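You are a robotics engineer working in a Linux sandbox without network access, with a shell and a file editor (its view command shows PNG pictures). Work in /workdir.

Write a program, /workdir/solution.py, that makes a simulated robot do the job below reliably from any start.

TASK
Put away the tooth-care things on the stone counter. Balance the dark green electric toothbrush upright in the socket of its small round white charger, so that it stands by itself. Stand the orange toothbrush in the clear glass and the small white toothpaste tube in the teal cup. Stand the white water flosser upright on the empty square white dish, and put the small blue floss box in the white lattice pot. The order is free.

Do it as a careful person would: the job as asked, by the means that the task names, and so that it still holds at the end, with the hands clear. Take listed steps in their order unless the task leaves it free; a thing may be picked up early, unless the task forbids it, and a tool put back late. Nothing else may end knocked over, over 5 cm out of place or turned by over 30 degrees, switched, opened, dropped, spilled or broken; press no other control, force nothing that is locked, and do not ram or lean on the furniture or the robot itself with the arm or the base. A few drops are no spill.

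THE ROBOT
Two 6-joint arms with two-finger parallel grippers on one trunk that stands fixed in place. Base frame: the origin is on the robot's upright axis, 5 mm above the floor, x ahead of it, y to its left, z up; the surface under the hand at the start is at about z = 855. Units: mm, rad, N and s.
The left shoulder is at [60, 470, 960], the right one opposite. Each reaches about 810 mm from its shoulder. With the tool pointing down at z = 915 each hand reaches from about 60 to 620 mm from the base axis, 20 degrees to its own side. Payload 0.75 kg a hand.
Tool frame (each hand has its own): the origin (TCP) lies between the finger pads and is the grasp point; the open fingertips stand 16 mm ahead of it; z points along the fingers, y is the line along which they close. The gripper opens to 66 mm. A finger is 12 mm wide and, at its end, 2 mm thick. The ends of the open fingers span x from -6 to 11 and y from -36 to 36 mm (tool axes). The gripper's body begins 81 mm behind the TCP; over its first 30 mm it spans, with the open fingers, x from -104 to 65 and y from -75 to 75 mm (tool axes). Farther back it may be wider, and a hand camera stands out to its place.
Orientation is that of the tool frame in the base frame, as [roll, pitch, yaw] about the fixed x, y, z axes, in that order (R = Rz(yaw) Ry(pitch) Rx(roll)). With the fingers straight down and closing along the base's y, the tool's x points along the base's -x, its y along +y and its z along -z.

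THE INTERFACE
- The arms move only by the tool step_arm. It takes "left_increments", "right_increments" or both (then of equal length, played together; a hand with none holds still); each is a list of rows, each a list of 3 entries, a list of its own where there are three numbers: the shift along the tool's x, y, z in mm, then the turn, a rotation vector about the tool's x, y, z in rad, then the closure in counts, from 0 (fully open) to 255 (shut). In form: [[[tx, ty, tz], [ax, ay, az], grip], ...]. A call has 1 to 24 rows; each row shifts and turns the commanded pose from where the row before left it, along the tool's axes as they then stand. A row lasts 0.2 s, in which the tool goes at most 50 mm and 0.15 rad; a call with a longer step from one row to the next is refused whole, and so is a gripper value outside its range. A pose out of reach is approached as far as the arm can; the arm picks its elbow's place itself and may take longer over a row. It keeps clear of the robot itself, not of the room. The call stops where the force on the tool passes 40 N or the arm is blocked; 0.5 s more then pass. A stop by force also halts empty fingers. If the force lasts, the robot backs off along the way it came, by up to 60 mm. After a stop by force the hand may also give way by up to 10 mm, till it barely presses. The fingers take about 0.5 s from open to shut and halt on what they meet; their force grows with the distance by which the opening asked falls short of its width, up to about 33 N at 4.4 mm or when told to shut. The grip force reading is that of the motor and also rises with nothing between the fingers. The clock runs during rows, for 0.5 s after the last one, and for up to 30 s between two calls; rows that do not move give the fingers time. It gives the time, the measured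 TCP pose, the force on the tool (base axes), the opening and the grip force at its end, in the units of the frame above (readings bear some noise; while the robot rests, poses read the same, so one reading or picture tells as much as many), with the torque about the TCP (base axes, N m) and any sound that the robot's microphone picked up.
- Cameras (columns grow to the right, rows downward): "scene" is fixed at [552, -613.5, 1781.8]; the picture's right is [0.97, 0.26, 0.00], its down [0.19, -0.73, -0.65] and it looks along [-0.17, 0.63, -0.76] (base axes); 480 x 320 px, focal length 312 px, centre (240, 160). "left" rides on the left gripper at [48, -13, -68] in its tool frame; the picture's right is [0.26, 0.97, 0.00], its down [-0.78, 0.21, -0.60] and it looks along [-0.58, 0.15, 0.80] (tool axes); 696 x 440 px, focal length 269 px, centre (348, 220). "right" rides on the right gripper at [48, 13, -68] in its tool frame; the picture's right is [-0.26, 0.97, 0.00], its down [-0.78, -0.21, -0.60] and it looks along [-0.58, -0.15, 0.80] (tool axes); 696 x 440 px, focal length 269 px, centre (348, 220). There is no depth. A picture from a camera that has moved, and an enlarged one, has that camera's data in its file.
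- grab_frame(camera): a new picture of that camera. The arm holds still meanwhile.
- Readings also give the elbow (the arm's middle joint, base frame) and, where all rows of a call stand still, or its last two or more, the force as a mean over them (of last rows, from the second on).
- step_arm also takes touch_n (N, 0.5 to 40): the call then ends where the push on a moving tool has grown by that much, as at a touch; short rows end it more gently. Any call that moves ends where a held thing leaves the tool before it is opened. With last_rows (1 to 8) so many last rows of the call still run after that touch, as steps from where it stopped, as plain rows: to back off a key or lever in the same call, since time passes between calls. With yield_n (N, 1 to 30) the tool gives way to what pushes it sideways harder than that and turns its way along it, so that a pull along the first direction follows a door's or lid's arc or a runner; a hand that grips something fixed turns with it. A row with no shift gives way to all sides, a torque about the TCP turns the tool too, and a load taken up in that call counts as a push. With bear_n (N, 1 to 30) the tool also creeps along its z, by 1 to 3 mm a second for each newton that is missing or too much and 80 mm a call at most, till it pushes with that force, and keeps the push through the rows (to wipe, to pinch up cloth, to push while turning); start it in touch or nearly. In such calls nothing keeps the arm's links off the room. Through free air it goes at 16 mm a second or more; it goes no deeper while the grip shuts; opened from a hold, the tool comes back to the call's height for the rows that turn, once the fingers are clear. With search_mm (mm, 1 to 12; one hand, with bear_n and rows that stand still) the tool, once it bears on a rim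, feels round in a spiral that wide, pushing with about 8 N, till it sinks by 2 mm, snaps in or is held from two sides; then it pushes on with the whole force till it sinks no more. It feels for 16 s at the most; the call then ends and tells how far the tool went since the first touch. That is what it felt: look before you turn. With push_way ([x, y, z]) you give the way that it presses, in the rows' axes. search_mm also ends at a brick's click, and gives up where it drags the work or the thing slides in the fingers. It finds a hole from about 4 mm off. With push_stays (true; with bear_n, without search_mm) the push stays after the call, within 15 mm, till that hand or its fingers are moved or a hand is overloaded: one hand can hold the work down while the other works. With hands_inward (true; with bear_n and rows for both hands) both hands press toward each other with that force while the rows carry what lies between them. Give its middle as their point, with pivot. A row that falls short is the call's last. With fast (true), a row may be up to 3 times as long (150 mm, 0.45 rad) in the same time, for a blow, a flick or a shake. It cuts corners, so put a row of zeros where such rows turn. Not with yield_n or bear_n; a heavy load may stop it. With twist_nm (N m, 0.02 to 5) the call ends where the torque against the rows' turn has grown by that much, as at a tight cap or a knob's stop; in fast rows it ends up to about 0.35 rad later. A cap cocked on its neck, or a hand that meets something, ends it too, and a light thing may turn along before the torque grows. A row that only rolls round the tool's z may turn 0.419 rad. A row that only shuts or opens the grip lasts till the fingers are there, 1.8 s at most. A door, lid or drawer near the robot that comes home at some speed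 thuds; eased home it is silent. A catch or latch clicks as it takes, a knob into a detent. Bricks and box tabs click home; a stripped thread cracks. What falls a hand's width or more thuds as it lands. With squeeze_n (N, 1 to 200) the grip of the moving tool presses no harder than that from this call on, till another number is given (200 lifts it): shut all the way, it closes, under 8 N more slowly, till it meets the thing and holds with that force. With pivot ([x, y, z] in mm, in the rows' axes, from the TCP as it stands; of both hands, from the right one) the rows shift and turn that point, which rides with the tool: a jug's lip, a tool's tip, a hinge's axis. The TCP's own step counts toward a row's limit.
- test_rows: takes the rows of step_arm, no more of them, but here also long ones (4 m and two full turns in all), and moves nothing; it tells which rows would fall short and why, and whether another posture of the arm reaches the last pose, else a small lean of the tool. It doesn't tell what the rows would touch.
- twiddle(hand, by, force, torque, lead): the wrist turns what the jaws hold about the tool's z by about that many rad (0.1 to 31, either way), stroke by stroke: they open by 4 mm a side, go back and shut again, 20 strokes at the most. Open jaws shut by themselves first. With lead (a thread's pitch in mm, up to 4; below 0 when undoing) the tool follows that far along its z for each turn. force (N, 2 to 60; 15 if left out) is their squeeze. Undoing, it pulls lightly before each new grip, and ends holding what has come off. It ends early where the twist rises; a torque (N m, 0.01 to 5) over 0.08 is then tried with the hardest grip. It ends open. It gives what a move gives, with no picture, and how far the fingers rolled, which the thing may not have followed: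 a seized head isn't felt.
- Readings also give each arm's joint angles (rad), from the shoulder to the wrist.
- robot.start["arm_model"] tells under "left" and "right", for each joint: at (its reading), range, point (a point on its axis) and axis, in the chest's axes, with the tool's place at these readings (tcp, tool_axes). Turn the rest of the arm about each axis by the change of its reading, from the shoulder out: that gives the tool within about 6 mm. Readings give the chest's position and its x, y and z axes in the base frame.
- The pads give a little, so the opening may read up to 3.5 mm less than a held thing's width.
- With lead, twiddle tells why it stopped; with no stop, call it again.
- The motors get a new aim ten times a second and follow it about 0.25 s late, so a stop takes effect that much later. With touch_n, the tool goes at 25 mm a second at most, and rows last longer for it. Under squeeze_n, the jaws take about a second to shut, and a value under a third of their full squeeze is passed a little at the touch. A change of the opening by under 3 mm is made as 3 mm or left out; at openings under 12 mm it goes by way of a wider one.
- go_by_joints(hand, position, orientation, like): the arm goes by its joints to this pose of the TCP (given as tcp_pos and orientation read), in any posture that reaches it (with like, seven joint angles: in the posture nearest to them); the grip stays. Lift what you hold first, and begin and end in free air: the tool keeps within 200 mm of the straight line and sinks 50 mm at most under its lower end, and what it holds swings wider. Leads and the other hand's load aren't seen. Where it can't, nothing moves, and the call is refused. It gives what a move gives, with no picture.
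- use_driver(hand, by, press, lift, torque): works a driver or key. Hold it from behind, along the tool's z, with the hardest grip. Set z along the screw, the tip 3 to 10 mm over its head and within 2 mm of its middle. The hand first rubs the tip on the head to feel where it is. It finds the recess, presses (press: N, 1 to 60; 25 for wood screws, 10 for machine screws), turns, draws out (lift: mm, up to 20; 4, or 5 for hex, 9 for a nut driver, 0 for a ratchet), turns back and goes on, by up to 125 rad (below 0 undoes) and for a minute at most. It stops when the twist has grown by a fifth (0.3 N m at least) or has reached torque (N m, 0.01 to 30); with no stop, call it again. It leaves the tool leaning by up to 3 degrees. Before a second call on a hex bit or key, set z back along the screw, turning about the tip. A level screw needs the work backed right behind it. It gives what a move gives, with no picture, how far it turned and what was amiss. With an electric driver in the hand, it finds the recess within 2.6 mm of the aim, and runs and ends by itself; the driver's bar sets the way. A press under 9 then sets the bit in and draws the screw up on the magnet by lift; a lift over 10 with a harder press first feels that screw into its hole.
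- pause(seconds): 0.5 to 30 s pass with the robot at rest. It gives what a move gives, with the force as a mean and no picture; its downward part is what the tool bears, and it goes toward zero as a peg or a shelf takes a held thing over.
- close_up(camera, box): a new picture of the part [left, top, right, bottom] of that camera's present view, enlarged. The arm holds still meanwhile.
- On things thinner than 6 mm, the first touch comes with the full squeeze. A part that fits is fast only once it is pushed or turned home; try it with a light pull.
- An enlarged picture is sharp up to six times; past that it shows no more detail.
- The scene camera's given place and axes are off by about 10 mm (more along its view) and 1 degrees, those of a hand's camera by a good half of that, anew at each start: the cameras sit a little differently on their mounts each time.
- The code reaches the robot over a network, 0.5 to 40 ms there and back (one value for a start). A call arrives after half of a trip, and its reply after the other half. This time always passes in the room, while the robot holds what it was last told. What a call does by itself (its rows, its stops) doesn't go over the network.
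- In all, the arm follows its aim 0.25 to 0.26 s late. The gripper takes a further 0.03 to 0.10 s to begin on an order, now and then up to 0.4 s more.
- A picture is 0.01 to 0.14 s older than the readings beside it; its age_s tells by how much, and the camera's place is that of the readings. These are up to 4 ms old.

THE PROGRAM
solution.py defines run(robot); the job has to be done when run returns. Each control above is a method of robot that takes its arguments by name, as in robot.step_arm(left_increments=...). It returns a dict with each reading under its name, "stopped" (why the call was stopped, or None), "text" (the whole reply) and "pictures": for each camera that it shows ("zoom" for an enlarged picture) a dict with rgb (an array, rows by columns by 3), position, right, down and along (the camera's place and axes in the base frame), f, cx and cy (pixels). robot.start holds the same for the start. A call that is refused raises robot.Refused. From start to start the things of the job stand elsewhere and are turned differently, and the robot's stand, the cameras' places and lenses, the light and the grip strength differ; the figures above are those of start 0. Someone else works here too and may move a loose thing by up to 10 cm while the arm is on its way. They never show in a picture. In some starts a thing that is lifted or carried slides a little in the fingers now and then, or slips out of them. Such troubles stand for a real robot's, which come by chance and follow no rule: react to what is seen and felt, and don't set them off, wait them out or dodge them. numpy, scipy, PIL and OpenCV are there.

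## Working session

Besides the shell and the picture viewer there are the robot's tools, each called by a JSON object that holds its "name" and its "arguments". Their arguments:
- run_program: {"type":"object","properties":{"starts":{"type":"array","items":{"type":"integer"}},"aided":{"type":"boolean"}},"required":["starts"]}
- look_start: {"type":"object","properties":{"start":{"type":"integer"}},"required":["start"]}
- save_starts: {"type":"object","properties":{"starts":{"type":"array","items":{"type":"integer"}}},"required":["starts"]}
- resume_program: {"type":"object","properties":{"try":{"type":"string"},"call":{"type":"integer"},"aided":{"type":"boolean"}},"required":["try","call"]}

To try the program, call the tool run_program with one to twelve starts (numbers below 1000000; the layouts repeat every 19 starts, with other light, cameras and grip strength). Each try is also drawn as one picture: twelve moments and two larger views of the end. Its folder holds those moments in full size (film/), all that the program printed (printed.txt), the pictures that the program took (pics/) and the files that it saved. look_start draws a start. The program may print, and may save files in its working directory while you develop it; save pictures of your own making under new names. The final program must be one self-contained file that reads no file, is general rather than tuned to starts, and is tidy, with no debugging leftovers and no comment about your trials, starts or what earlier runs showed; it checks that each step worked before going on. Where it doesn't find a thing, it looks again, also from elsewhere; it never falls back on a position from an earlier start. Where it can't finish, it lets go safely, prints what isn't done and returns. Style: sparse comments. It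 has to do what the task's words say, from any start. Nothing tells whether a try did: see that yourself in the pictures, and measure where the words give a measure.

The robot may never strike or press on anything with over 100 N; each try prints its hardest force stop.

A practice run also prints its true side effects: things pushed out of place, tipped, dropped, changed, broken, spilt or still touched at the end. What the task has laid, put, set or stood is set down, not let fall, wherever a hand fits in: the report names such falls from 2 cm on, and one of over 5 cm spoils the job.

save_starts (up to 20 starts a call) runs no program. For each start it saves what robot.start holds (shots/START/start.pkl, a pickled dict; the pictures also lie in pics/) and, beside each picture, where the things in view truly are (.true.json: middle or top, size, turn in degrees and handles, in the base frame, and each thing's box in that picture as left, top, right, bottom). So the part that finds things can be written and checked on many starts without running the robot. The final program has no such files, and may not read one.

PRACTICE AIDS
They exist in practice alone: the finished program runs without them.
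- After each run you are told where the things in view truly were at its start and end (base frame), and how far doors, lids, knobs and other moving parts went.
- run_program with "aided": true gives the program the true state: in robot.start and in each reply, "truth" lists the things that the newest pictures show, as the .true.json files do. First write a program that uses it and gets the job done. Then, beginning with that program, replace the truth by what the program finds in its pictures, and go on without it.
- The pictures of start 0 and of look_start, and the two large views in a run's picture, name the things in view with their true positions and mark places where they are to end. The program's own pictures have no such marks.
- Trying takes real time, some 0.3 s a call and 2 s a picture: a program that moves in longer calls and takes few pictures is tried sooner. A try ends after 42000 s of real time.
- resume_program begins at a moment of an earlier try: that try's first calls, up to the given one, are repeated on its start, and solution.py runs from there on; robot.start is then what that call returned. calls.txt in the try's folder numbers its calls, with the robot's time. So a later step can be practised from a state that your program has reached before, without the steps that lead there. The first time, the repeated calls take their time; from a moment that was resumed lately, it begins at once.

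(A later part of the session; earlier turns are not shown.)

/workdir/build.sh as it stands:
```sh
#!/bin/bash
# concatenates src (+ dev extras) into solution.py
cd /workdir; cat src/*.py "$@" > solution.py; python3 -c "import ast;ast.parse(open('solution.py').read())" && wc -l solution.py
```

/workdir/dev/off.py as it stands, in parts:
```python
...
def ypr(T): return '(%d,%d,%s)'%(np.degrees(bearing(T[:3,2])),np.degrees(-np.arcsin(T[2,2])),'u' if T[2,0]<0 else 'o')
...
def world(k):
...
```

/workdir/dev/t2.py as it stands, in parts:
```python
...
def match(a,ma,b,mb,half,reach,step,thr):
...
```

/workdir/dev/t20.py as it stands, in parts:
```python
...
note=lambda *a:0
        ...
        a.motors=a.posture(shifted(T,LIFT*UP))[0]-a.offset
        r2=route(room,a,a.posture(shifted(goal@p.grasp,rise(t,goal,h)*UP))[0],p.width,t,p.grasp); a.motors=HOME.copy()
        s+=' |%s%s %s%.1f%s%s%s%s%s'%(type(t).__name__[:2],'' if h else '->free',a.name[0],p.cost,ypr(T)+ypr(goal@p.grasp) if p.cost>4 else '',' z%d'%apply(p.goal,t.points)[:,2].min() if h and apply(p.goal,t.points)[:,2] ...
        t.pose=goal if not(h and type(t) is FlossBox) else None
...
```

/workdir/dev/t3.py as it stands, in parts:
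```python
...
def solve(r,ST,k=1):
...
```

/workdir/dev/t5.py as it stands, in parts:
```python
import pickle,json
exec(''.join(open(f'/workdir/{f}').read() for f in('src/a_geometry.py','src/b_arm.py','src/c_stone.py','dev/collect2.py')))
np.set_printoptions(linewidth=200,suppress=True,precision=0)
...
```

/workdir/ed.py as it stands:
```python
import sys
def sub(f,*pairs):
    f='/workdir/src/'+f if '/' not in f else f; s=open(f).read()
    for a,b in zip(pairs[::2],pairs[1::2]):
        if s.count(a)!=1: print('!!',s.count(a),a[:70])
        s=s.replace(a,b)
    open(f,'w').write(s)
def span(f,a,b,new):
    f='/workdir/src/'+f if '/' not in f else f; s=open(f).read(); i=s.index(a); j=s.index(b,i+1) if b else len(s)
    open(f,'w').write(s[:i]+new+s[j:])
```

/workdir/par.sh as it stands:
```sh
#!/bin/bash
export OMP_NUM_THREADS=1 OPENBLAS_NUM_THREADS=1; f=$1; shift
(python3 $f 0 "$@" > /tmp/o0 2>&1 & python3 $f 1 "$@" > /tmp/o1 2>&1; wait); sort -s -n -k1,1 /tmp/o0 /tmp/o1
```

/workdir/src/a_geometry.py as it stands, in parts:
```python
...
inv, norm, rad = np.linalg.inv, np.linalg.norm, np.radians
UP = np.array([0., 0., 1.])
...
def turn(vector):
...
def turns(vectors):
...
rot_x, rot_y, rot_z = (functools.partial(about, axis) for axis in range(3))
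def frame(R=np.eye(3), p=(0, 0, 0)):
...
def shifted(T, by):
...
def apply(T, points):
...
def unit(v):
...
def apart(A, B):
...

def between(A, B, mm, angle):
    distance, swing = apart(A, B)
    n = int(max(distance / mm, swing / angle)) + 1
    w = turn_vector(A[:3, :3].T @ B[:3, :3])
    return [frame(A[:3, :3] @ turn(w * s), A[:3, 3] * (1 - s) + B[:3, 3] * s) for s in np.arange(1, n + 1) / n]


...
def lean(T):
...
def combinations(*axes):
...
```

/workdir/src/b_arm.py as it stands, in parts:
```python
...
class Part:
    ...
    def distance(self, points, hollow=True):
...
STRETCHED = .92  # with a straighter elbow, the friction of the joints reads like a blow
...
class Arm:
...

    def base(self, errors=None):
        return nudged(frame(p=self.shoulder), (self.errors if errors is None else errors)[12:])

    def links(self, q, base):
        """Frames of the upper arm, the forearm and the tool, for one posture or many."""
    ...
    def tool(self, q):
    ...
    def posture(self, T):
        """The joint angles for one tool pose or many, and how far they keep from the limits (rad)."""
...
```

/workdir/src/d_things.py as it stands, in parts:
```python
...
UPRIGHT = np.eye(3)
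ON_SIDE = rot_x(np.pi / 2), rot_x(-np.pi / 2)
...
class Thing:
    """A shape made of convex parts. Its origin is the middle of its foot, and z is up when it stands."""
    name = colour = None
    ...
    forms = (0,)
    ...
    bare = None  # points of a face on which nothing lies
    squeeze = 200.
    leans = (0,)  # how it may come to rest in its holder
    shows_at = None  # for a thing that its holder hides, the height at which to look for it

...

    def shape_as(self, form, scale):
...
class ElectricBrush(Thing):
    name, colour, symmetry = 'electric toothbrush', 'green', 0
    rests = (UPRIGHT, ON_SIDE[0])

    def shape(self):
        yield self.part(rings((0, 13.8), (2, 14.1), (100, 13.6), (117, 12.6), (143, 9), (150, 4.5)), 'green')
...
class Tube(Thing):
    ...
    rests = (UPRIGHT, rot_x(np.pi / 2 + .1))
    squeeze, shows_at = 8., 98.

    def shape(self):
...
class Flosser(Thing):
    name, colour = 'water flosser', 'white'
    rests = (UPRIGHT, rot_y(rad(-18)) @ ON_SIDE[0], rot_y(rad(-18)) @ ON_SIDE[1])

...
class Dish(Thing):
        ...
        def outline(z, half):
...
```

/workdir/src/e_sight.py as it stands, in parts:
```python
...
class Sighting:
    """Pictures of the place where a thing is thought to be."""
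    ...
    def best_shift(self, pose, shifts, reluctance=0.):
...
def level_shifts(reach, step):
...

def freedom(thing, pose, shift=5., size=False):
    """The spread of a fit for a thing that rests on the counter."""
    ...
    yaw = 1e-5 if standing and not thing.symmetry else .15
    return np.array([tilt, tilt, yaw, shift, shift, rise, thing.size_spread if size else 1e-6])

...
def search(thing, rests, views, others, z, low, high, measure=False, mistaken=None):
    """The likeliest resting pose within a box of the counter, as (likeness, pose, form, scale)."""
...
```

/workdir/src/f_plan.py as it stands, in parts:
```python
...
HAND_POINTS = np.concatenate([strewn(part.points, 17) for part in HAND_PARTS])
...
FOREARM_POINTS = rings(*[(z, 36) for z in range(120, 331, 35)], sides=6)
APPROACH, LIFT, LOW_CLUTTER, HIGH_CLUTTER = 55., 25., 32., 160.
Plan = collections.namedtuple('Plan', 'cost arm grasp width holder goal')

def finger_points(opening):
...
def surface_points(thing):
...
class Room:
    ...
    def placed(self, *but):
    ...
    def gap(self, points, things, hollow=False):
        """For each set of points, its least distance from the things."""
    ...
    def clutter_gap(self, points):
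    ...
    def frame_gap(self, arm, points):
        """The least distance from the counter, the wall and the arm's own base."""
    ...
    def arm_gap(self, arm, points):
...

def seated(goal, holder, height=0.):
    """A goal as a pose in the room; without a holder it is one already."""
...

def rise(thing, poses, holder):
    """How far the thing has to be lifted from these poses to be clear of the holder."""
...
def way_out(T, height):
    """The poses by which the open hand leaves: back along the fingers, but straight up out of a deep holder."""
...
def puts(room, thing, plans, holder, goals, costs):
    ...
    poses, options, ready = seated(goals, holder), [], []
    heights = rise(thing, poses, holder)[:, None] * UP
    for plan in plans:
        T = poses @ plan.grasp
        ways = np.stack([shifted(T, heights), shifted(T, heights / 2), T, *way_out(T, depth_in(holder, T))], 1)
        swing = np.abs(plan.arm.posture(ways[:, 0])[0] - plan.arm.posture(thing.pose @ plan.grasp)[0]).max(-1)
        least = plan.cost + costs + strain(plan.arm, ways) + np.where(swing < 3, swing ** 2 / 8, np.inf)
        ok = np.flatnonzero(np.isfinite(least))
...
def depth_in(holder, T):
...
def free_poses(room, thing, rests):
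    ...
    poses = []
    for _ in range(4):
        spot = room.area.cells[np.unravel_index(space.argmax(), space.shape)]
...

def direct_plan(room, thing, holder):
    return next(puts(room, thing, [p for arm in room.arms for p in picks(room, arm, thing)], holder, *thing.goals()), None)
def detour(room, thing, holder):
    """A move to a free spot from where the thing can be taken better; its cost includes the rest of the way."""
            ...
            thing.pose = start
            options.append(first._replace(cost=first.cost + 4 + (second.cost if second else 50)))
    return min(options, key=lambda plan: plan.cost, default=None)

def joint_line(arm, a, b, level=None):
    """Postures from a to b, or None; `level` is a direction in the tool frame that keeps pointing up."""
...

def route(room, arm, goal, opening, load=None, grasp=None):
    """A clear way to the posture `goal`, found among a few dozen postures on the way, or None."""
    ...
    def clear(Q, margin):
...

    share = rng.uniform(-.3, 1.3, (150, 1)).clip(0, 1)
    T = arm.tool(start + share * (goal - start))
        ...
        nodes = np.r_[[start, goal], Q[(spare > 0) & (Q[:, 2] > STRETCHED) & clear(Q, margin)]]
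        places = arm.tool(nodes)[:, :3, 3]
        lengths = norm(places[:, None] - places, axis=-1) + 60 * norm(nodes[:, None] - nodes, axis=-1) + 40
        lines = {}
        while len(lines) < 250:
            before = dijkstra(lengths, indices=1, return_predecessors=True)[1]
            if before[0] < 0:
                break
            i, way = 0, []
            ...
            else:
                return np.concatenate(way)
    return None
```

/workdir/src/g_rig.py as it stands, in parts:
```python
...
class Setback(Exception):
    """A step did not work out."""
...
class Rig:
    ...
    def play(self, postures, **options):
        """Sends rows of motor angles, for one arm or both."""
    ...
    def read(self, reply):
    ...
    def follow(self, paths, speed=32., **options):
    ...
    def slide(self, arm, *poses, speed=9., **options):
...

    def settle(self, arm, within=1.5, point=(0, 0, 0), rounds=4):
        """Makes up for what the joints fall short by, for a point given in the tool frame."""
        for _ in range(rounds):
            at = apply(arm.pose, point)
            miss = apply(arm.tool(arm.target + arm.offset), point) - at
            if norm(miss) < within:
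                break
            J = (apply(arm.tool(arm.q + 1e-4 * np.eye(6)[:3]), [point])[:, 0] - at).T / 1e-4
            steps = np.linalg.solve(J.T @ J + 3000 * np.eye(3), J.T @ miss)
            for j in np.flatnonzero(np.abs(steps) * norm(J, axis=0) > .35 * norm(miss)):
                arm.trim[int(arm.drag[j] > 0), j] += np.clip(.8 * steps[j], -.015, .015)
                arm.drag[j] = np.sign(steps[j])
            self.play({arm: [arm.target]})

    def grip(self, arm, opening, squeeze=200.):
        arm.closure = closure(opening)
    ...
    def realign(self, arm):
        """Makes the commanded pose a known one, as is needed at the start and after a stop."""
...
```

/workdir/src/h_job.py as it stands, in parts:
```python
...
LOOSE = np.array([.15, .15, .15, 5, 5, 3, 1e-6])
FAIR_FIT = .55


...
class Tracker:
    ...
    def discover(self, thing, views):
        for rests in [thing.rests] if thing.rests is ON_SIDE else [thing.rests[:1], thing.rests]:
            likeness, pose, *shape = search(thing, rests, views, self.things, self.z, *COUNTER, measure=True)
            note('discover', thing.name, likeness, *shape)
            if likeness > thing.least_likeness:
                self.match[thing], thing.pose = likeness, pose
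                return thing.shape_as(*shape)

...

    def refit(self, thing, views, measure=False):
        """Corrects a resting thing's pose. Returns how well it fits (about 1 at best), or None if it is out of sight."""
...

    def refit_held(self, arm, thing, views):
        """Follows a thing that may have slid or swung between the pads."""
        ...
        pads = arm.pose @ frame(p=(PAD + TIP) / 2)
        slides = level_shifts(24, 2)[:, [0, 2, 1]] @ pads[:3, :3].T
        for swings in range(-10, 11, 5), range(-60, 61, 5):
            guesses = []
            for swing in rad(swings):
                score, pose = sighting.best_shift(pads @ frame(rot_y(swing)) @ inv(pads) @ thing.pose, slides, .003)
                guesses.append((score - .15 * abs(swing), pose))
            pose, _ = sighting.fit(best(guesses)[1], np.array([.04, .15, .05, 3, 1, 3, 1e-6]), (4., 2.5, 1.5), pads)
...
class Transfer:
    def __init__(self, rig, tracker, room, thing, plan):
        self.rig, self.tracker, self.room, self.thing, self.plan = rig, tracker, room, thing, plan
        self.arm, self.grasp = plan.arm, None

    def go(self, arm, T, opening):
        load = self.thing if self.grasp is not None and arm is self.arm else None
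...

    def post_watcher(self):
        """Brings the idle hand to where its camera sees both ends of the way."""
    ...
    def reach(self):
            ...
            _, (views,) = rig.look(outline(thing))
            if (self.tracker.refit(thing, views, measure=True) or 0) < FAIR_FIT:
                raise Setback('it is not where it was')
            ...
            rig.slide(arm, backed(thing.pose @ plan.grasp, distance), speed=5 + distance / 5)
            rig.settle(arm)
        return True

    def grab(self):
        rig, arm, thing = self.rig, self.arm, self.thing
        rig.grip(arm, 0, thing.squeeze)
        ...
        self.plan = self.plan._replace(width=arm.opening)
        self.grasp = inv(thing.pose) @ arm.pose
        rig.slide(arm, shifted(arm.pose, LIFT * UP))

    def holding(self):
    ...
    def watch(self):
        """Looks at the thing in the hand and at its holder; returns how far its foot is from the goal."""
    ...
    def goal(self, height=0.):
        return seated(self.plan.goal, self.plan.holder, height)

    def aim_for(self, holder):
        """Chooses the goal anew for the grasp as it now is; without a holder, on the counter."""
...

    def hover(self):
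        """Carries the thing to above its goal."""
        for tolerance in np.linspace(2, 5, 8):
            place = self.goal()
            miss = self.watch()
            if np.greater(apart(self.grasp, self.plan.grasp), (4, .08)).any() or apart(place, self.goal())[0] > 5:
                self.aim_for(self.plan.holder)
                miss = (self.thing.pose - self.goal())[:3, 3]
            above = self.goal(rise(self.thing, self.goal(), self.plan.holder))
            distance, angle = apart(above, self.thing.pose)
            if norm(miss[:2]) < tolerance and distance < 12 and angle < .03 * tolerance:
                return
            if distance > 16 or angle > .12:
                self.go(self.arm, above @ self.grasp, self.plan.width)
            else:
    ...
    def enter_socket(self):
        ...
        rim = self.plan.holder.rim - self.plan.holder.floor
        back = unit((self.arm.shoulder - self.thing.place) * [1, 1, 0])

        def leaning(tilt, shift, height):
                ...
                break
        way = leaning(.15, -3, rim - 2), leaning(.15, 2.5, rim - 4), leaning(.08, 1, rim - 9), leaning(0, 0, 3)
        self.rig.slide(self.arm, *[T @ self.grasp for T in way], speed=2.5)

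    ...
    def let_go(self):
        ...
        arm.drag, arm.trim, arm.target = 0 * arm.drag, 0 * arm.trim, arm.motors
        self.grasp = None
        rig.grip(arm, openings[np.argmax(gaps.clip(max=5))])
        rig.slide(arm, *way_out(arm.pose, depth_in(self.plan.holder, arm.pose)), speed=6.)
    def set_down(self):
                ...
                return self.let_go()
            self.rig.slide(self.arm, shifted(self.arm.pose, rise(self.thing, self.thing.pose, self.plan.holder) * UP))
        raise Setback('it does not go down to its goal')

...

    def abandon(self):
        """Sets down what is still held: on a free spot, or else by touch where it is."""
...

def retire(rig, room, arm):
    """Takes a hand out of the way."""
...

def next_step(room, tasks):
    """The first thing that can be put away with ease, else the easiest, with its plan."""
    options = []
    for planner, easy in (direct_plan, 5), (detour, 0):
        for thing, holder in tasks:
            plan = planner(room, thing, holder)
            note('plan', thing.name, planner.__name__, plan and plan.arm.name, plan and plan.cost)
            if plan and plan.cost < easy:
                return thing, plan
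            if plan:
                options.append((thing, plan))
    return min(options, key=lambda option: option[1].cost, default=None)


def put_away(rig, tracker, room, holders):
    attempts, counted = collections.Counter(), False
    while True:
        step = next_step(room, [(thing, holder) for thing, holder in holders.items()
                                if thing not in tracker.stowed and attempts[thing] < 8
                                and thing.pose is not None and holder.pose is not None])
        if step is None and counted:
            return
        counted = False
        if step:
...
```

```bash
cd /workdir && grep -v "   view" runs/015_start47/log.txt | awk '$1>=385 && $1<=403' | sed 's/ jerr.*q \[[^]]*\]//' | tr -s ' ' | cut -c1-150;  grep -v "   view" runs/015_start43/log.txt | awk '$1>=328 && $1<=350' | sed 's/ jerr.*q \[[^]]*\]//' | tr -s ' '| cut -c1-150; grep -h "TEXT" runs/01[35]_*/log.txt | grep -v "force on" | cut -c1-220
```

```text
385 328s r937 play r 1 [ 441. -390. 978.] err [-0. -0.1 0.1] w 57.40
386 329s r939 play r 2 [ 441. -390. 978.] err [ 0.2 -0. 0.3] w 33.50
386 329s r939 gripped 33.50 33.00
387 330s r941 play r 5 [ 440. -391. 999.] err [-1.2 -0.6 -3.5] w 33.50
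394 330s r947 held #40 water flosser [ 431.3 -416.3 992.8] moved [-0.1 0.3 0.5] 0.7° lean 1.1 foot 21.7 0.79 0.82 | true [-7.7 -6.3 1.8] 1 873.00
394 330s r947 miss [ -17.7 -194. 18. ]
395 334s r953 play r 13 [ 441. -200. 1005.] err [ 0.4 -1.5 -1.9] w 33.50
402 334s r961 held #41 water flosser [ 449.1 -222.1 979. ] moved [ -1.2 4. -20. ] 20.1° lean 20.4 foot 3.2 0.67 0.97 | true [-5.9 -8.1 2. ] 19 852.00
402 334s r961 refit #42 dish [ 452.8 -228.7 856.6] moved [ 3.1 -5.4 -0.4] 1.8° lean 0.0 foot -0.0 0.05 1.47 0.99 | true [ 12.8 -75.7 0.6] 0 852.00
328 286s r815 refit #28 water flosser [ 342.7 -325.8 981.9] moved [ 0.1 -0.1 0.1] 0.1° lean 0.0 foot -0.2 0.76 1.93 1.01 | true [-1.3 3.2 0.9] 0 864.0
329 289s r817 play r 7 [ 329. -299. 987.] err [-0.7 0.5 -1.6] w 57.20
330 290s r818 play r 1 [ 330. -299. 989.] err [-0. -0.3 -0.5] w 57.20
331 291s r819 play r 2 [ 330. -299. 989.] err [ 0.1 -0.3 -0.4] w 33.50
331 291s r819 gripped 33.50 33.00
332 292s r822 play r 5 [ 331. -301. 1012.] err [ 0.8 -1.7 -1.9] w 34.50
339 292s r826 held #29 water flosser [ 343.9 -329. 981.9] moved [ 0.3 -1.5 -22.9] 1.2° lean 0.4 foot -0.5 0.74 1.38 | true [-0.1 3. 0.9] 0 864.00
339 292s r826 miss [-158.4 -38.8 -3.8]
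340 296s r831 play r 11 [ 483. -267. 1032.] err [-0.8 0.4 -9.2] w 33.60
347 296s r836 held #30 water flosser [ 502.6 -290.3 1001.6] moved [ 0.9 0. -0.6] 0.6° lean 1.1 foot 18.7 0.71 1.77 | true [-0.4 2.7 0.6] 1 883.00
347 296s r836 miss [-2. 0.2 16.3]
348 299s r839 play r 5 [ 481. -264. 1021.] err [ 0.1 1.3 -6.4] w 33.60
349 300s r840 play r 1 [ 481. -265. 1019.] err [-0.5 0.4 -8.3] w 33.60
350 300s r841 play r 1 [ 480. -267. 1027.] err [-0.9 -0.9 -0.8] w 33.60
171 189s r543 TEXT stopped in row 5 (left hand): the held thing left the tool; the commanded pose is now the measured one ["left joints allow a turn about the tool's z of: [3.84, -2.269]", 'stopped in row 5 (left hand): 
401 406s r1006 TEXT None ["left joints allow a turn about the tool's z of: [2.269, -3.665]", 'heard: thud, thud, thud']
102 113s r506 TEXT None ["left joints allow a turn about the tool's z of: [2.967, -2.967]", 'heard: click', 'stops so far: 2, the hardest at 40 N']
1062 937s r1987 TEXT None ["right joints allow a turn about the tool's z of: [2.967, -3.142]", 'heard: thud', 'stops so far: 8, the hardest at 40 N']
508 438s r1120 TEXT None ["left joints allow a turn about the tool's z of: [2.967, -3.142]", 'heard: thud', 'stops so far: 3, the hardest at 40 N']
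```

```bash
cd /workdir && python3 - <<'EOF'
from ed import *
sub('src/d_things.py',
"    squeeze = 200.\n","    squeeze, load = 200., 0\n    entry = (0,), (0,)  # heights above its goal, and how far it leans toward the arm at these\n",
"    rests = (UPRIGHT, ON_SIDE[0])\n","    rests = (UPRIGHT, ON_SIDE[0])\n    load, entry = 12, ((3, 10), (0, .15))\n",
"    squeeze, shows_at = 8., 98.\n","    squeeze, shows_at, entry = 8., 98., ((20, 118), (0, .3))\n",
"    name, colour = 'water flosser', 'white'\n","    name, colour, load = 'water flosser', 'white', 11\n")
span('src/f_plan.py','def seated(','def rise(','''def seated(goal, holder):
    """A goal as a pose in the room; without a holder it is one already."""
    return shifted(goal, holder.pose[:3, 3] + holder.floor * UP) if holder else goal


def toward(arm, poses):
    return unit((arm.shoulder - poses[..., :3, 3]) * [1, 1, 0])


def raised(arm, thing, poses, height):
    height = np.asarray(height)[..., None]
    tilt = turns(np.cross(UP, toward(arm, poses)) * np.interp(height, *thing.entry))
    return frame(tilt @ poses[..., :3, :3], poses[..., :3, 3] + height * UP)


''')
sub('src/f_plan.py','''    heights = rise(thing, poses, holder)[:, None] * UP
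    for plan in plans:
        T = poses @ plan.grasp
        ways = np.stack([shifted(T, heights), shifted(T, heights / 2), T, *way_out(T, depth_in(holder, T))], 1)
''','''    descents = {arm: [raised(arm, thing, poses, share * rise(thing, poses, holder)) for share in (1, .6, .3)]
                for arm in room.arms}
    for plan in plans:
        T = poses @ plan.grasp
        ways = np.stack([*descents[plan.arm] @ plan.grasp, T, *way_out(T, depth_in(holder, T))], 1)
''')
span('src/g_rig.py','    def settle(','    def grip(','''    def settle(self, arm, within=1.5, point=(0, 0, 0), rounds=4):
        """Makes up for what the joints fall short by, for a point of the tool frame, but not against an obstacle."""
        for _ in range(rounds):
            miss = arm.shortfall(point)
            if norm(miss) < within or (norm(miss) > 8 and miss[2] < 4):
                break
            J = (apply(arm.tool(arm.q + 1e-4 * np.eye(6)[:3]), [point])[:, 0] - apply(arm.pose, point)).T / 1e-4
            steps = np.linalg.solve(J.T @ J + 3000 * np.eye(3), J.T @ miss)
            for j in np.flatnonzero(np.abs(steps) * norm(J, axis=0) > .35 * norm(miss)):
                arm.trim[int(arm.drag[j] > 0), j] += np.clip(.8 * steps[j], -.012, .012)
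                arm.drag[j] = np.sign(steps[j])
            self.play({arm: [arm.target]})

''')
sub('src/b_arm.py','''    def base(self''','''    def shortfall(self, point=(0, 0, 0)):
        return apply(self.tool(self.target + self.offset), point) - apply(self.pose, point)

    def base(self''')
sub('src/e_sight.py','def freedom(thing, pose, shift=5., size=False):','def freedom(thing, pose, size=False):','yaw, shift, shift, rise','yaw, 5, 5, rise')
sub('src/h_job.py',
'''            likeness, pose, *shape = search(''','''            likeness, pose, form, scale = search(''',
"note('discover', thing.name, likeness, *shape)","note('discover', thing.name, likeness, form, scale)",
"return thing.shape_as(*shape)","return thing.shape_as(form, 1 + 2 * thing.size_spread * np.tanh((scale - 1) / thing.size_spread / 2))",
'''        slides = level_shifts(24, 2)[:, [0, 2, 1]] @ pads[:3, :3].T
''','''        slides = level_shifts(24, 2)[:, [0, 2, 1]] @ pads[:3, :3].T
        pinch = apply(arm.pose, PINCH) - slides[:, None]
''',
'''                score, pose = sighting.best_shift(pads @ frame(rot_y(swing)) @ inv(pads) @ thing.pose, slides, .003)
''','''                swung = pads @ frame(rot_y(swing)) @ inv(pads)
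                gaps = thing.distance(apply(inv(swung), pinch)).min(1)
                score, pose = sighting.best_shift(swung @ thing.pose, slides[gaps < max(gaps.min(), 0) + 2], .003)
''','FAIR_FIT = .55\n','PINCH = combinations((0, 4, 8), [0], range(-20, 16, 5)).T\nFAIR_FIT = .55\n')
span('src/h_job.py','    def refit(self','    def refit_held','''    def refit(self, thing, views):
        """Corrects a resting thing's pose. Returns how well it fits (about 1 at best), or None if it is out of sight."""
        pose = thing.pose
        if lean(pose) < .1:
            pose = frame(turn(np.cross(pose[:3, 2], UP)) @ pose[:3, :3], np.r_[pose[:2, 3], self.z])
        sighting = Sighting(thing, pose, views, self.things, .6)
        _, pose = sighting.best_shift(pose, level_shifts(8, 1), .004)
        pose, _ = sighting.fit(pose, freedom(thing, pose), (2.5, 1.5))
        support, sight = sighting.support(pose)
        fit = support / self.match[thing] if sight > .35 else None
        (len(views) < 4 and views[0].arm and not hasattr(thing, 'rim') or support < .7 * self.match[thing]) and note('refit', thing, pose, views, support, sight)
        if fit and fit > FAIR_FIT:
            thing.pose = pose
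        return fit

''')
span('src/h_job.py','    def go(self','    def post_watcher','''    def way(self, arm, T, opening):
        load = self.thing if self.grasp is not None and arm is self.arm else None
        way = route(self.room, arm, arm.posture(T)[0], opening, load, self.grasp)
        if way is None:
            raise Setback('there is no clear way')
        return way

    def go(self, arm, T, opening):
        self.rig.follow({arm: self.way(arm, T, opening)})

''')
sub('src/h_job.py','self.tracker.refit(thing, views, measure=True)','self.tracker.refit(thing, views)',
'''            rig.settle(arm)
        return True
''','''            rig.settle(arm)
            if norm(arm.shortfall()) > 6:
                raise Setback('the hand is held up on its way')
        return True
''',
'''        self.grasp = inv(thing.pose) @ arm.pose
        rig.slide(arm, shifted(arm.pose, LIFT * UP))
''','''        self.grasp, self.taken_at, arm.load = inv(thing.pose) @ arm.pose, arm.pose, thing.load
        self.lift()

    def lift(self, height=LIFT):
        self.rig.slide(self.arm, shifted(self.arm.pose, height * UP))
''','self.arm, self.grasp = plan.arm, None','self.arm, self.grasp, self.taken_at = plan.arm, None, None',
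'return seated(self.plan.goal, self.plan.holder, height)','return raised(self.arm, self.thing, seated(self.plan.goal, self.plan.holder), height)',
'''    def hover(self):
''','''    def carry(self, pose):
        """Goes in legs, short ones near the counter, and stops where the thing has shifted in the fingers."""
        if outline(self.thing)[:, 2].min() < self.room.z + 10:
            self.lift()
        way, grasp = self.way(self.arm, pose @ self.grasp, self.plan.width), self.grasp
        points = apply(self.arm.tool(way) @ inv(grasp), self.thing.points)
        legs = np.cumsum(norm(np.diff(points.mean(1), axis=0), axis=1)
                         / np.where(points[1:, :, 2].min(1) < self.room.z + 45, 45, 150))
        ends = np.searchsorted(legs, np.linspace(0, legs[-1], int(legs[-1]) + 2)[1:]) + 1
        for first, last in zip([0, *ends], ends):
            if first:
                self.watch()
            if differ(grasp, self.grasp, 6, .12):
                break
            self.rig.follow({self.arm: way[first:last + 1]}, 20.)

    def hover(self):
''',
'if np.greater(apart(self.grasp, self.plan.grasp), (4, .08)).any() or apart(place, self.goal())[0] > 5:','if differ(self.grasp, self.plan.grasp, 4, .08) or differ(place, self.goal(), 5, .08):',
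'''        for tolerance in np.linspace(2, 5, 8):
            place = self.goal()
            miss = self.watch()
''','''        place = self.goal()
        for tolerance in np.linspace(2, 5, 10):
            self.watch()
''',
'''                miss = (self.thing.pose - self.goal())[:3, 3]
''','''                place = self.goal()
''','if norm(miss[:2]) < tolerance and','if norm((self.thing.pose - above)[:2, 3]) < tolerance and',
'self.go(self.arm, above @ self.grasp, self.plan.width)','self.carry(above)',
'        self.grasp = None\n        rig.grip(','        self.grasp, arm.load = None, 0\n        rig.grip(',
'''            self.rig.slide(self.arm, shifted(self.arm.pose, rise(self.thing, self.thing.pose, self.plan.holder) * UP))
''','''            self.rig.slide(self.arm, self.goal(rise(self.thing, self.goal(), self.plan.holder)) @ self.grasp)
''')
span('src/h_job.py',"        back = unit((self.arm.shoulder","        for _ in range(4):",'''        back = toward(self.arm, self.thing.pose)
        start, *way = [shifted(self.goal(height), shift * back)
                       for height, shift in [(rim + 9, -3), (rim - 2, -3), (rim - 4, 2.5), (rim - 9, 1), (3, 0)]]
''')
sub('src/h_job.py','''        way = leaning(.15, -3, rim - 2), leaning(.15, 2.5, rim - 4), leaning(.08, 1, rim - 9), leaning(0, 0, 3)
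''','')
sub('src/a_geometry.py','def between(','''def differ(A, B, mm, angle):
    return np.greater(apart(A, B), (mm, angle)).any()


def between(''')
span('src/h_job.py','    def abandon','def retire','''    def set_aside(self):
        self.watch()
        self.aim_for(None)
        self.set_down()

    def put_back(self):
        lowest = apply(self.taken_at @ inv(self.grasp), self.thing.points)[:, 2].min()
        T = shifted(self.taken_at, np.clip(self.room.z - lowest, 0, 15) * UP)
        self.go(self.arm, shifted(T, LIFT * UP), self.plan.width)
        self.rig.slide(self.arm, T, speed=3.)
        self.let_go()

    def abandon(self):
        """Sets down what is still held: on a free spot, or else where it was taken."""
        for resort in [self.set_aside] * 2 + [self.put_back] * 4 + [self.let_go]:
            if not self.arm.aligned:
                with contextlib.suppress(Setback):
                    self.lift()
                self.rig.realign(self.arm)
            if not self.holding():
                break
            with contextlib.suppress(Setback):
                resort()
        self.arm.load = 0


''')
span('src/h_job.py','def next_step','def put_away','''def next_step(room, tasks):
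    """The first thing that is not hindered by those still to be put away, else the easiest, with its plan."""
    options = []
    for thing, holder in tasks:
        plan = direct_plan(room, thing, holder)
        if plan and plan.cost < 3:
            return thing, plan
        cleared = copy.copy(room)
        cleared.things = room.placed(*[other for other, _ in tasks if other is not thing])
        later = direct_plan(cleared, thing, holder)
        note('plan', thing.name, plan and plan.cost, later and later.cost)
        hindered = later and (plan is None or later.cost < plan.cost - 2)
        if not hindered and (plan is None or plan.cost > 7):
            plan = cheapest([plan, detour(room, thing, holder)])
        if plan and not hindered:
            return thing, plan
        options.append((thing, holder, plan))
    plans = {thing: plan or detour(room, thing, holder) for thing, holder, plan in options}
    plan = cheapest(plans.values())
    return next(((thing, plan) for thing in plans if plans[thing] is plan), None) if plan else None


''')
sub('src/f_plan.py','return min(options, key=lambda plan: plan.cost, default=None)','return cheapest(options)','def direct_plan(','''def cheapest(plans):
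    return min(filter(None, plans), key=lambda plan: plan.cost, default=None)


def direct_plan(''')
EOF
time ./par.sh dev/t20.py
```

```text
19  |El l0.4 q0.88 |Tu l2.3 q0.67 |Fl l1.1 z50 |Or l1.4 |Fl r0.8
20  |El->free l11.3(-14,24,o)(-14,24,o) |El l6.3(-75,20,u)(-55,20,u) q0.65 |Tu l1.5 q0.53 |Fl l0.8 z52 |Or l1.3 |Fl r0.2
21  |El r2.8 q0.78 |Tu l1.8 q0.53 |Fl l2.0 z47 |Or l1.3 |Fl r0.7
22  |El r0.4 q0.80 |Tu l3.9## |Fl l2.8 z53 |Or r1.7 |Fl r0.7
23  |El l3.8 q0.83 |Tu l1.9 q0.69 |Fl l0.9 z47 |Or l3.9 |Fl r0.3
24  |El r0.5 q0.81 |Tu l5.2(-108,60,u)(-45,59,u) z7 q0.45 |Fl l1.2 z48 |Or r0.7 |Fl r0.2
25  |El l2.7 q0.80 |Tu l1.5 q0.86 |Fl l2.3 z51 |Or l1.1 |Fl r1.0
26  |El l0.4 q0.89 |Tu l1.7## |Fl l0.7 z51 |Or l0.6 |Fl r1.2
27  |El l6.6(-29,29,u)(-50,29,u) q0.66 |Tu l1.4 q0.56 |Fl l0.1 z48 |Or l1.1 |Fl r4.6(102,29,u)(99,29,u) q0.90
28  |El r0.7 |Tu l3.4 q0.59 |Fl l0.1 z51 |Or r6.7(38,78,u)(86,11,u) |Fl r0.7
29  |El r0.4 q0.89 |Tu r7.5(116,54,u)(45,54,u) z7 q0.51 |Fl l3.4 z55 |Or r5.7(41,78,u)(87,11,u) |Fl r0.2
30  |El l0.8 q0.82 |Tu l1.8 q0.67 |Fl l3.4 z56 |Or l1.3 q0.90 |Fl r0.8
31  |El r0.8 q0.84 |Tu l9.3(-80,44,u)(-45,45,u) z14 q0.59 |Fl l2.1 z51 |Or->free r5.9(93,89,u)(179,83,u) |Or r1.3 |Fl r0.8
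32  |El r0.6 q0.79 |Tu l2.9 q0.48 |Fl l-0.0 z49 |Or->free r5.1(-87,82,u)(-98,79,u) |Or r0.3 |Fl r1.2
33  |El l1.4 q0.78 |Tu l1.6 q0.70 |Fl l2.5 z52 |Or l1.2 |Fl l0.2
34  |El l2.0 q0.90 |Tu l0.5 q0.59 |Fl l3.9 z55 |Or l3.6 q0.83 |Fl r0.7
35  |El l2.0 q0.78 |Tu l0.4 q0.80 |Fl l1.2 z49 |Or l1.9 |Fl l0.6
36  |El l3.3 q0.82 |Tu l1.5 q0.57 |Fl l1.5 z51 |Or l1.2 |Fl r0.7
37  |El l2.3## |Tu l0.5 |Fl l3.0 z53 |Or l2.3 q0.89 |Fl r0.8
real	2m38.468s
user	5m6.381s
sys	0m5.399s
```

```bash
cd /workdir && sed -i 's/shifted(goal@p.grasp,rise(t,goal,h)\*UP)/raised(a,t,goal,rise(t,goal,h))@p.grasp/' dev/t20.py && time ./par.sh dev/t20.py
```

```text
19  |El l0.4 |Tu l2.3 |Fl l1.1 z50 |Or l1.4 |Fl r0.8
20  |El->free l11.3(-14,24,o)(-14,24,o) |El l6.3(-75,20,u)(-55,20,u) |Tu l1.5 |Fl l0.8 z52 |Or l1.3 |Fl r0.2
21  |El r2.8 |Tu l1.8 |Fl l2.0 z47 |Or l1.3 |Fl r0.7
22  |El r0.4 |Tu l3.9 |Fl l2.8 z53 |Or r1.7 |Fl r0.7
23  |El l3.8 q0.89 |Tu l1.9 |Fl l0.9 z47 |Or l3.9 |Fl r0.3
24  |El r0.5 |Tu l5.2(-108,60,u)(-45,59,u) z7 |Fl l1.2 z48 |Or r0.7 |Fl r0.2
25  |El l2.7 |Tu l1.5 |Fl l2.3 z51 |Or l1.1 |Fl r1.0
26  |El l0.4 |Tu l1.7 |Fl l0.7 z51 |Or l0.6 |Fl r1.2
27  |El l6.6(-29,29,u)(-50,29,u) |Tu l1.4 |Fl l0.1 z48 |Or l1.1 |Fl r4.6(102,29,u)(99,29,u) q0.90
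28  |El r0.7 |Tu l3.4 |Fl l0.1 z51 |Or r6.7(38,78,u)(86,11,u) |Fl r0.7
29  |El r0.4 |Tu r7.5(116,54,u)(45,54,u) z7 q0.83 |Fl l3.4 z55 |Or r5.7(41,78,u)(87,11,u) |Fl r0.2
30  |El l0.8 |Tu l1.8 |Fl l3.4 z56 |Or l1.3 q0.90 |Fl r0.8
31  |El r0.8 |Tu l9.3(-80,44,u)(-45,45,u) z14 |Fl l2.1 z51 |Or->free r5.9(93,89,u)(179,83,u) |Or r1.3 |Fl r0.8
32  |El r0.6 |Tu l2.9 |Fl l-0.0 z49 |Or->free r5.1(-87,82,u)(-98,79,u) |Or r0.3 |Fl r1.2
33  |El l1.4 |Tu l1.6 |Fl l2.5 z52 |Or l1.2 |Fl l0.2
34  |El l2.0 q0.90 |Tu l0.5 |Fl l3.9 z55 |Or l3.6 q0.83 |Fl r0.7
35  |El l2.0 |Tu l0.4 |Fl l1.2 z49 |Or l1.9 |Fl l0.6
36  |El l3.3 |Tu l1.5 |Fl l1.5 z51 |Or l1.2 |Fl r0.7
37  |El l2.3## |Tu l0.5 |Fl l3.0 z53 |Or l2.3 q0.89 |Fl r0.8
real	2m33.389s
user	4m51.308s
sys	0m4.613s
```

```bash
cd /workdir && cat > dev/t32.py <<'EOF'
exec(open('/workdir/dev/off.py').read())
room,D,ov,views=world(37); t,h=D[ElectricBrush],D[Charger]
p=direct_plan(room,t,h); a=p.arm; T=t.pose@p.grasp; goal=seated(p.goal,h)
a.motors=a.posture(shifted(T,LIFT*UP))[0]-a.offset
g=a.posture(raised(a,t,goal,rise(t,goal,h))@p.grasp); print(a.q,g)
for x in room.placed(): print(x.name,x.place)
print(joint_line(a,a.q,g[0],p.grasp[2,:3]))
own=np.r_[HAND_POINTS,finger_points(26.),apply(inv(p.grasp),surface_points(t))]
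Q=joint_line(a,a.q,g[0]); _,fore,T=a.links(Q,a.base()); P=np.concatenate([apply(T,own),apply(fore,FOREARM_POINTS)],1)
for x in room.placed(t): print(x.name,room.gap(P,[x]))
print(room.clutter_gap(P))
EOF
python3 dev/t32.py
```

```text
[ 1.01  0.84  0.89 -1.26  0.99 -1.61] (array([0.43, 0.75, 1.06, 1.55, 0.59, 1.39]), np.float64(0.40583744242357384))
teal cup [460.08 194.06 910.9 ]
electric toothbrush [548.06  -3.19 970.49]
orange toothbrush [450.67  -1.49 866.25]
floss box [453.78 388.01 880.09]
water flosser [ 501.9  -308.44  978.59]
lattice pot [578.8  418.51 905.16]
dish [ 549.96 -142.94  866.67]
toothpaste tube [443.8  314.02 905.34]
charger [667.44  67.84 875.83]
glass [555.3   87.52 911.39]
None
teal cup [30. 30. 30. 30. 30. 30. 30. 30. 30. 30. 30. 30. 30. 30. 30. 30. 30. 30. 30. 30. 30. 30. 30. 30. 30. 30. 30. 30. 30. 30. 30. 30. 30. 30. 30. 30. 30. 30. 30. 30. 30. 30. 30. 30. 30. 30.]
orange toothbrush [30.   30.   30.   30.   30.   30.   30.   30.   30.   30.   30.   30.   30.   30.   30.   30.   30.   30.   30.   30.   30.   25.14 17.75 11.36  6.21  9.94 15.46 23.89 30.   30.   30.   30.   30.
 30.   30.   30.   30.   30.   30.   30.   30.   30.   30.   30.   30.   30.  ]
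floss box [30. 30. 30. 30. 30. 30. 30. 30. 30. 30. 30. 30. 30. 30. 30. 30. 30. 30. 30. 30. 30. 30. 30. 30. 30. 30. 30. 30. 30. 30. 30. 30. 30. 30. 30. 30. 30. 30. 30. 30. 30. 30. 30. 30. 30. 30.]
water flosser [30. 30. 30. 30. 30. 30. 30. 30. 30. 30. 30. 30. 30. 30. 30. 30. 30. 30. 30. 30. 30. 30. 30. 30. 30. 30. 30. 30. 30. 30. 30. 30. 30. 30. 30. 30. 30. 30. 30. 30. 30. 30. 30. 30. 30. 30.]
lattice pot [30. 30. 30. 30. 30. 30. 30. 30. 30. 30. 30. 30. 30. 30. 30. 30. 30. 30. 30. 30. 30. 30. 30. 30. 30. 30. 30. 30. 30. 30. 30. 30. 30. 30. 30. 30. 30. 30. 30. 30. 30. 30. 30. 30. 30. 30.]
dish [30.   30.   30.   30.   30.   30.   30.   25.71 19.71 14.25  9.47  7.55  6.45  7.55  5.32  7.96 13.95 19.5  23.78 28.07 30.   30.   30.   30.   30.   30.   30.   30.   30.   30.   30.   30.   30.
 30.   30.   30.   30.   30.   30.   30.   30.   30.   30.   30.   30.   30.  ]
toothpaste tube [30. 30. 30. 30. 30. 30. 30. 30. 30. 30. 30. 30. 30. 30. 30. 30. 30. 30. 30. 30. 30. 30. 30. 30. 30. 30. 30. 30. 30. 30. 30. 30. 30. 30. 30. 30. 30. 30. 30. 30. 30. 30. 30. 30. 30. 30.]
charger [30.   30.   30.   30.   30.   30.   30.   30.   30.   30.   30.   30.   30.   30.   30.   30.   30.   30.   30.   30.   30.   30.   30.   30.   30.   30.   30.   30.   30.   30.   30.   28.83 22.87
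 16.87 11.23  7.52  3.84  1.85  0.71  0.36  0.78  2.31  5.05  9.01 14.15 19.98]
glass [ 30.    27.42  21.66  16.56  10.94   5.52   3.36   3.52   4.46  -4.8  -11.06 -19.21 -26.2  -29.75 -24.31 -18.61 -13.83 -16.8  -20.57 -22.94 -21.98 -21.28 -21.22 -21.61 -21.37 -22.81 -23.46 -23.31
 -23.25 -23.15 -23.28 -23.5  -22.77 -20.75 -18.45 -16.57 -14.73 -10.87  -6.07  -5.72  -2.31   6.64  16.52  26.46  27.77  29.23]
[52.62 52.83 54.72 59.03 59.31 59.58 59.85 60.12 62.72 66.72 66.72 70.72 74.72 72.73 68.73 60.73 54.36 46.36 39.15 34.38 34.38 31.19 31.96 31.96 37.58 44.   48.23 45.44 40.92 39.19 37.46 35.73 34.
 32.28 31.61 33.74 33.74 36.93 37.99 39.06 40.12 44.88 40.78 33.96 28.12 21.3 ]
```

```bash
cd /workdir && python3 - <<'EOF'
from ed import *
span('src/f_plan.py','    share = rng.uniform(-.3','        places = arm.tool(nodes)','''    share = rng.uniform(-.3, 1.3, (600, 1)).clip(0, 1)
    T = arm.tool(start + share * (goal - start))
    if level is not None:
        T = frame(turns(np.cross(T[:, :3, :3] @ level, UP)) @ T[:, :3, :3], np.c_[1 - share, share] @ ends[:, :3, 3])
    offsets = rng.uniform([-200, -120, 0], [30, 120, 260], (600, 3)) * rng.uniform(.15, 1, (600, 1))
    offsets[::3, :2] = offsets[::3, 2:] * rng.uniform(0, .7, (200, 1)) * toward(arm, T[::3])[:, :2]
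    Q, spare = arm.posture(shifted(T, offsets))
    Q = Q[(spare > 0) & (Q[:, 2] > min(STRETCHED, start[2], goal[2]) - .05)]
    for margin, count in (24, 90), (14, 150), (7, 250):
        nodes = np.r_[[start, goal], Q[:count][clear(Q[:count], margin)]]
''')
sub('src/f_plan.py','while len(lines) < 250:','while len(lines) < 3 * count:',
"(second.cost if second else 50)","(second.cost if second else DEAD_END)",
'APPROACH, LIFT, LOW_CLUTTER, HIGH_CLUTTER = 55., 25., 32., 160.\n','APPROACH, LIFT, LOW_CLUTTER, HIGH_CLUTTER, DEAD_END = 55., 25., 32., 160., 50.\n')
sub('src/h_job.py','if plan and not hindered:','if plan and plan.cost < DEAD_END and not hindered:')
sub('dev/t20.py',"<.9 else '')","<.85 else '')+(' L%d'%norm(np.diff(a.tool(r2)[:,:3,3],axis=0),axis=1).sum() if r2 is not None else '')+(' %.0fs'%(time.time()-t1) if time.time()-t1>2 else '')")
EOF
time ./par.sh dev/t20.py
```

```text
19  |El l0.4 L152 |Tu l2.3 L193 |Fl l1.1 z50 L219 |Or l1.4 L336 |Fl r0.8 L256
20  |El->free l11.3(-14,24,o)(-14,24,o) L189 |El l6.3(-75,20,u)(-55,20,u) L378 |Tu l1.5 L231 |Fl l0.8 z52 L205 |Or l1.3 L311 |Fl r0.2 L156
21  |El r2.8 L160 |Tu l1.8 L178 |Fl l2.0 z47 L300 |Or l1.3 L312 |Fl r0.7 L193
22  |El r0.4 L170 |Tu l3.9 L197 |Fl l2.8 z53 L282 |Or r1.7 L287 |Fl r0.7 L167
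23  |El l3.8 L225 |Tu l1.9 L208 |Fl l0.9 z47 L266 |Or l3.9 L328 |Fl r0.3 L162
24  |El r0.5 L179 |Tu l5.2(-108,60,u)(-45,59,u) z7 L182 |Fl l1.2 z48 L239 |Or r0.7 L306 |Fl r0.2 L159
25  |El l2.7 L218 |Tu l1.5 L215 |Fl l2.3 z51 L259 |Or l1.1 L301 |Fl r1.0 L263
26  |El l0.4 L142 |Tu l1.7 L362 |Fl l0.7 z51 L236 |Or l0.6 L299 |Fl r1.2 L230
27  |El l6.6(-29,29,u)(-50,29,u) L160 6s |Tu l1.4 L234 |Fl l0.1 z48 L234 |Or l1.1 L306 |Fl r4.6(102,29,u)(99,29,u) L141
28  |El r0.7 L269 |Tu l3.4 L203 |Fl l0.1 z51 L289 |Or r6.7(38,78,u)(86,11,u) L279 |Fl r0.7 L193
29  |El r0.4 L170 |Tu r7.5(116,54,u)(45,54,u) z7 q0.83 L200 |Fl l3.4 z55 L229 |Or r5.7(41,78,u)(87,11,u) L270 |Fl r0.2 L133
30  |El l0.8 L135 |Tu l1.8 L246 |Fl l3.4 z56 L280 |Or l1.3 L343 |Fl r0.8 L198
31  |El r0.8 L127 |Tu l9.3(-80,44,u)(-45,45,u) z14 L213 |Fl l2.1 z51 L198 |Or->free r5.9(93,89,u)(179,83,u) L33 |Or r1.3 L293 |Fl r0.8 L236
32  |El r0.6 L131 |Tu l2.9 L199 |Fl l-0.0 z49 L237 |Or->free r5.1(-87,82,u)(-98,79,u) L35 |Or r0.3 L312 |Fl r1.2 L201
33  |El l1.4 L232 |Tu l1.6 L226 |Fl l2.5 z52 L284 |Or l1.2 L301 |Fl l0.2 L185
34  |El l2.0 L216 |Tu l0.5 L234 |Fl l3.9 z55 L257 |Or l3.6 q0.83 L262 |Fl r0.7 L162
35  |El l2.0 L142 2s |Tu l0.4 L213 |Fl l1.2 z49 L308 |Or l1.9 L297 |Fl l0.6 L212
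36  |El l3.3 L163 6s |Tu l1.5 L179 |Fl l1.5 z51 L255 |Or l1.2 L294 |Fl r0.7 L193
37  |El l2.3## 2s |Tu l0.5 L185 |Fl l3.0 z53 L274 |Or l2.3 L295 |Fl r0.8 L177
real	2m33.296s
user	4m49.583s
sys	0m4.611s
```

```bash
cd /workdir && cat > dev/t32.py <<'EOF'
exec(open('/workdir/dev/off.py').read())
for k in (37,27,36):
  room,D,ov,views=world(k); t,h=D[ElectricBrush],D[Charger]
  p=direct_plan(room,t,h); a=p.arm; T=t.pose@p.grasp; goal=seated(p.goal,h)
  own=np.r_[HAND_POINTS,finger_points(26.),apply(inv(p.grasp),surface_points(t))]
  for E in shifted(T,LIFT*UP),raised(a,t,goal,rise(t,goal,h))@p.grasp:
    Q,sp=a.posture(shifted(E,np.arange(0,130,25)[:,None]*UP)); _,fore,TT=a.links(Q,a.base()); P=np.concatenate([apply(TT,own),apply(fore,FOREARM_POINTS)],1)
    print(k,Q[0],sp,room.gap(P,room.placed(t)),room.frame_gap(a,P)[:2],room.clutter_gap(P),room.arm_gap(a,P))
EOF
python3 dev/t32.py
```

```text
37 [ 1.01  0.84  0.89 -1.26  0.99 -1.61] [ 0.34  0.36  0.37  0.3   0.17 -0.16] [30. 30. 30. 30. 30. 30.] [25.63 50.63] [52.62 54.72 63.74 73.08 79.54 71.46] [340.22 331.11 323.69 318.14 313.6  307.49]
37 [0.43 0.75 1.06 1.55 0.59 1.39] [0.41 0.41 0.42 0.44 0.43 0.31] [19.98 30.   30.   30.   30.   30.  ] [48.39 73.39] [21.3  26.14 48.58 48.75 48.75 48.75] [535.7  530.02 524.79 518.79 513.72 509.62]
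27 [ 0.85  0.6   1.2  -0.75  0.42  0.87] [0.24 0.3  0.36 0.43 0.5  0.42] [24.6  24.94 24.99 25.02 25.25 30.  ] [26.08 51.08] [102.41 102.41 109.59 112.   112.   119.08] [375.56 366.93 359.45 353.2  348.21 344.54]
27 [ 0.49  0.7   1.04  0.98  0.41 -1.12] [0.23 0.27 0.32 0.39 0.33 0.16] [19.98 30.   30.   30.   30.   30.  ] [48.33 73.33] [29.8  36.09 49.36 49.36 49.36 49.36] [510.72 504.3  498.83 494.33 490.84 488.36]
36 [ 0.96  0.62  1.14 -0.87  0.76  1.16] [0.56 0.57 0.58 0.56 0.46 0.33] [24.91 25.17 25.23 25.17 25.46 30.  ] [25.71 50.71] [ 91.51 105.77 109.59 109.59 112.   118.71] [352.68 343.47 335.46 328.71 323.3  319.25]
36 [ 0.5   0.62  1.15  0.93  0.49 -1.13] [0.31 0.35 0.41 0.47 0.48 0.35] [19.98 30.   30.   30.   30.   30.  ] [48.33 73.33] [25.34 44.06 49.01 49.01 49.01 49.01] [511.02 504.52 498.97 494.4  490.82 488.26]
```

```bash
cd /workdir && cat > dev/t32.py <<'EOF'
exec(open('/workdir/dev/off.py').read())
src=open('src/f_plan.py').read(); src=src[src.index('def route'):]
exec(src.replace("        lines = {}\n","""        lines = {}
        def test(i,j):
            l=joint_line(arm,nodes[i],nodes[j],level); return 0 if l is None else 2 if clear(l,margin).all() else 1
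        A=np.array([[test(0,j),test(j,1)] for j in range(2,len(nodes))]); print(margin,len(Q),len(nodes),np.bincount(A[:,0]),np.bincount(A[:,1]),(A==2).all(1).sum(),np.histogram(nodes[:,3],np.arange(-2,2.1,.5))[0])
""").replace("return np.concatenate(way)","print(len(lines)); return np.concatenate(way)"))
for k in (37,27,36):
  room,D,ov,views=world(k); t,h=D[ElectricBrush],D[Charger]
  p=direct_plan(room,t,h); a=p.arm; T=t.pose@p.grasp; goal=seated(p.goal,h); print(ypr(T),ypr(goal@p.grasp))
  a.motors=a.posture(shifted(T,LIFT*UP))[0]-a.offset
  r=route(room,a,a.posture(raised(a,t,goal,rise(t,goal,h))@p.grasp)[0],p.width,t,p.grasp)
EOF
python3 dev/t32.py
```

```text
(0,19,o) (-59,20,o)
24 217 59 [33  1 23] [24 15 18] 0 [ 0 25  0  0  0  5 28  1]
14 217 133 [79  3 49] [52 14 65] 0 [ 0 53  0  0  0 13 65  2]
7 217 200 [119   3  76] [ 79  12 107] 0 [ 0 80  0  0  0 24 94  2]
(-29,29,u) (-50,29,u)
24 451 40 [ 0 23 15] [ 7 29  2] 0 [ 0  0 13 11  7  9  0  0]
14 451 93 [ 0 43 48] [13 70  8] 0 [ 0  2 33 24 19 15  0  0]
7 451 176 [ 0 80 94] [ 20 108  46] 12 [ 0  3 61 35 44 33  0  0]
16
(-14,34,u) (-55,35,u)
24 486 42 [ 0 28 12] [ 7 28  5] 0 [ 0  0 18  6  7 11  0  0]
14 486 101 [ 0 56 43] [21 52 26] 0 [ 0  1 42 11 17 30  0  0]
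7 486 187 [ 0 99 86] [30 81 74] 12 [ 0  2 69 19 41 56  0  0]
27
```

```bash
cd /workdir && python3 - <<'EOF'
from ed import *
sub('src/f_plan.py','''        T = frame(turns(np.cross(T[:, :3, :3] @ level, UP)) @ T[:, :3, :3], np.c_[1 - share, share] @ ends[:, :3, 3])
    offsets = rng.uniform([-200, -120, 0], [30, 120, 260], (600, 3)) * rng.uniform(.15, 1, (600, 1))
''','''        upward = UP - rng.uniform(-.5, .35, (600, 1)).clip(0) * toward(arm, T)
        T = frame(turns(np.cross(T[:, :3, :3] @ level, upward)) @ T[:, :3, :3], np.c_[1 - share, share] @ ends[:, :3, 3])
    offsets = rng.uniform([-200, -140, 0], [80, 140, 260], (600, 3)) * rng.uniform(.3, 1, (600, 1)) ** 2
''')
EOF
python3 dev/t32.py
```

```text
(0,19,o) (-59,20,o)
24 144 69 [43  4 20] [24  7 36] 0 [ 0 24  1  0  0  7 36  1]
14 144 123 [77  1 43] [44 12 65] 0 [ 0 42  3  0  0 13 64  1]
7 144 132 [82  0 48] [48  6 76] 0 [ 0 46  3  0  0 15 67  1]
(-29,29,u) (-50,29,u)
24 356 37 [ 0 17 18] [ 3 30  2] 0 [ 0  0 13 13  7  4  0  0]
14 356 83 [ 0 27 54] [ 7 65  9] 0 [ 0  1 29 30 11 12  0  0]
7 356 167 [ 0 70 95] [ 11 113  41] 8 [ 0  1 50 55 32 29  0  0]
52
(-14,34,u) (-55,35,u)
24 405 40 [ 0 20 18] [ 3 27  8] 0 [ 0  0 20  5  4 11  0  0]
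14 405 90 [ 0 43 45] [14 48 26] 0 [ 0  1 42 10 11 26  0  0]
119
```

```bash
cd /workdir && python3 - <<'EOF'
from ed import *
sub('src/f_plan.py','''        upward = UP - rng.uniform(-.5, .35, (600, 1)).clip(0) * toward(arm, T)
''','','@ level, upward))','@ level, UP))',
'''        swing = np.abs(plan.arm.posture(ways[:, 0])[0] - plan.arm.posture(thing.pose @ plan.grasp)[0]).max(-1)
''','''        change = plan.arm.posture(ways[:, 0])[0] - plan.arm.posture(thing.pose @ plan.grasp)[0]
        swing = np.maximum(np.abs(change).max(-1), np.abs(change[:, 3] + change[:, 5]) - 1)
''')
EOF
python3 dev/t32.py
./build.sh dev/spy.py
```

```text
(-14,24,u) (-55,24,u)
24 465 53 [16 14 21] [24 12 15] 0 [ 0 15  9  4  5 18  2  0]
80
(-29,29,u) (-50,29,u)
24 440 35 [ 0 24  9] [ 4 26  3] 0 [ 0  0 12  9  6  8  0  0]
240
(-14,34,u) (-55,35,u)
24 491 38 [ 0 26 10] [ 5 20 11] 0 [ 0  0 14  7  3 14  0  0]
14 491 95 [ 0 55 38] [20 39 34] 0 [ 0  1 37 11  8 38  0  0]
147
2064 solution.py
```

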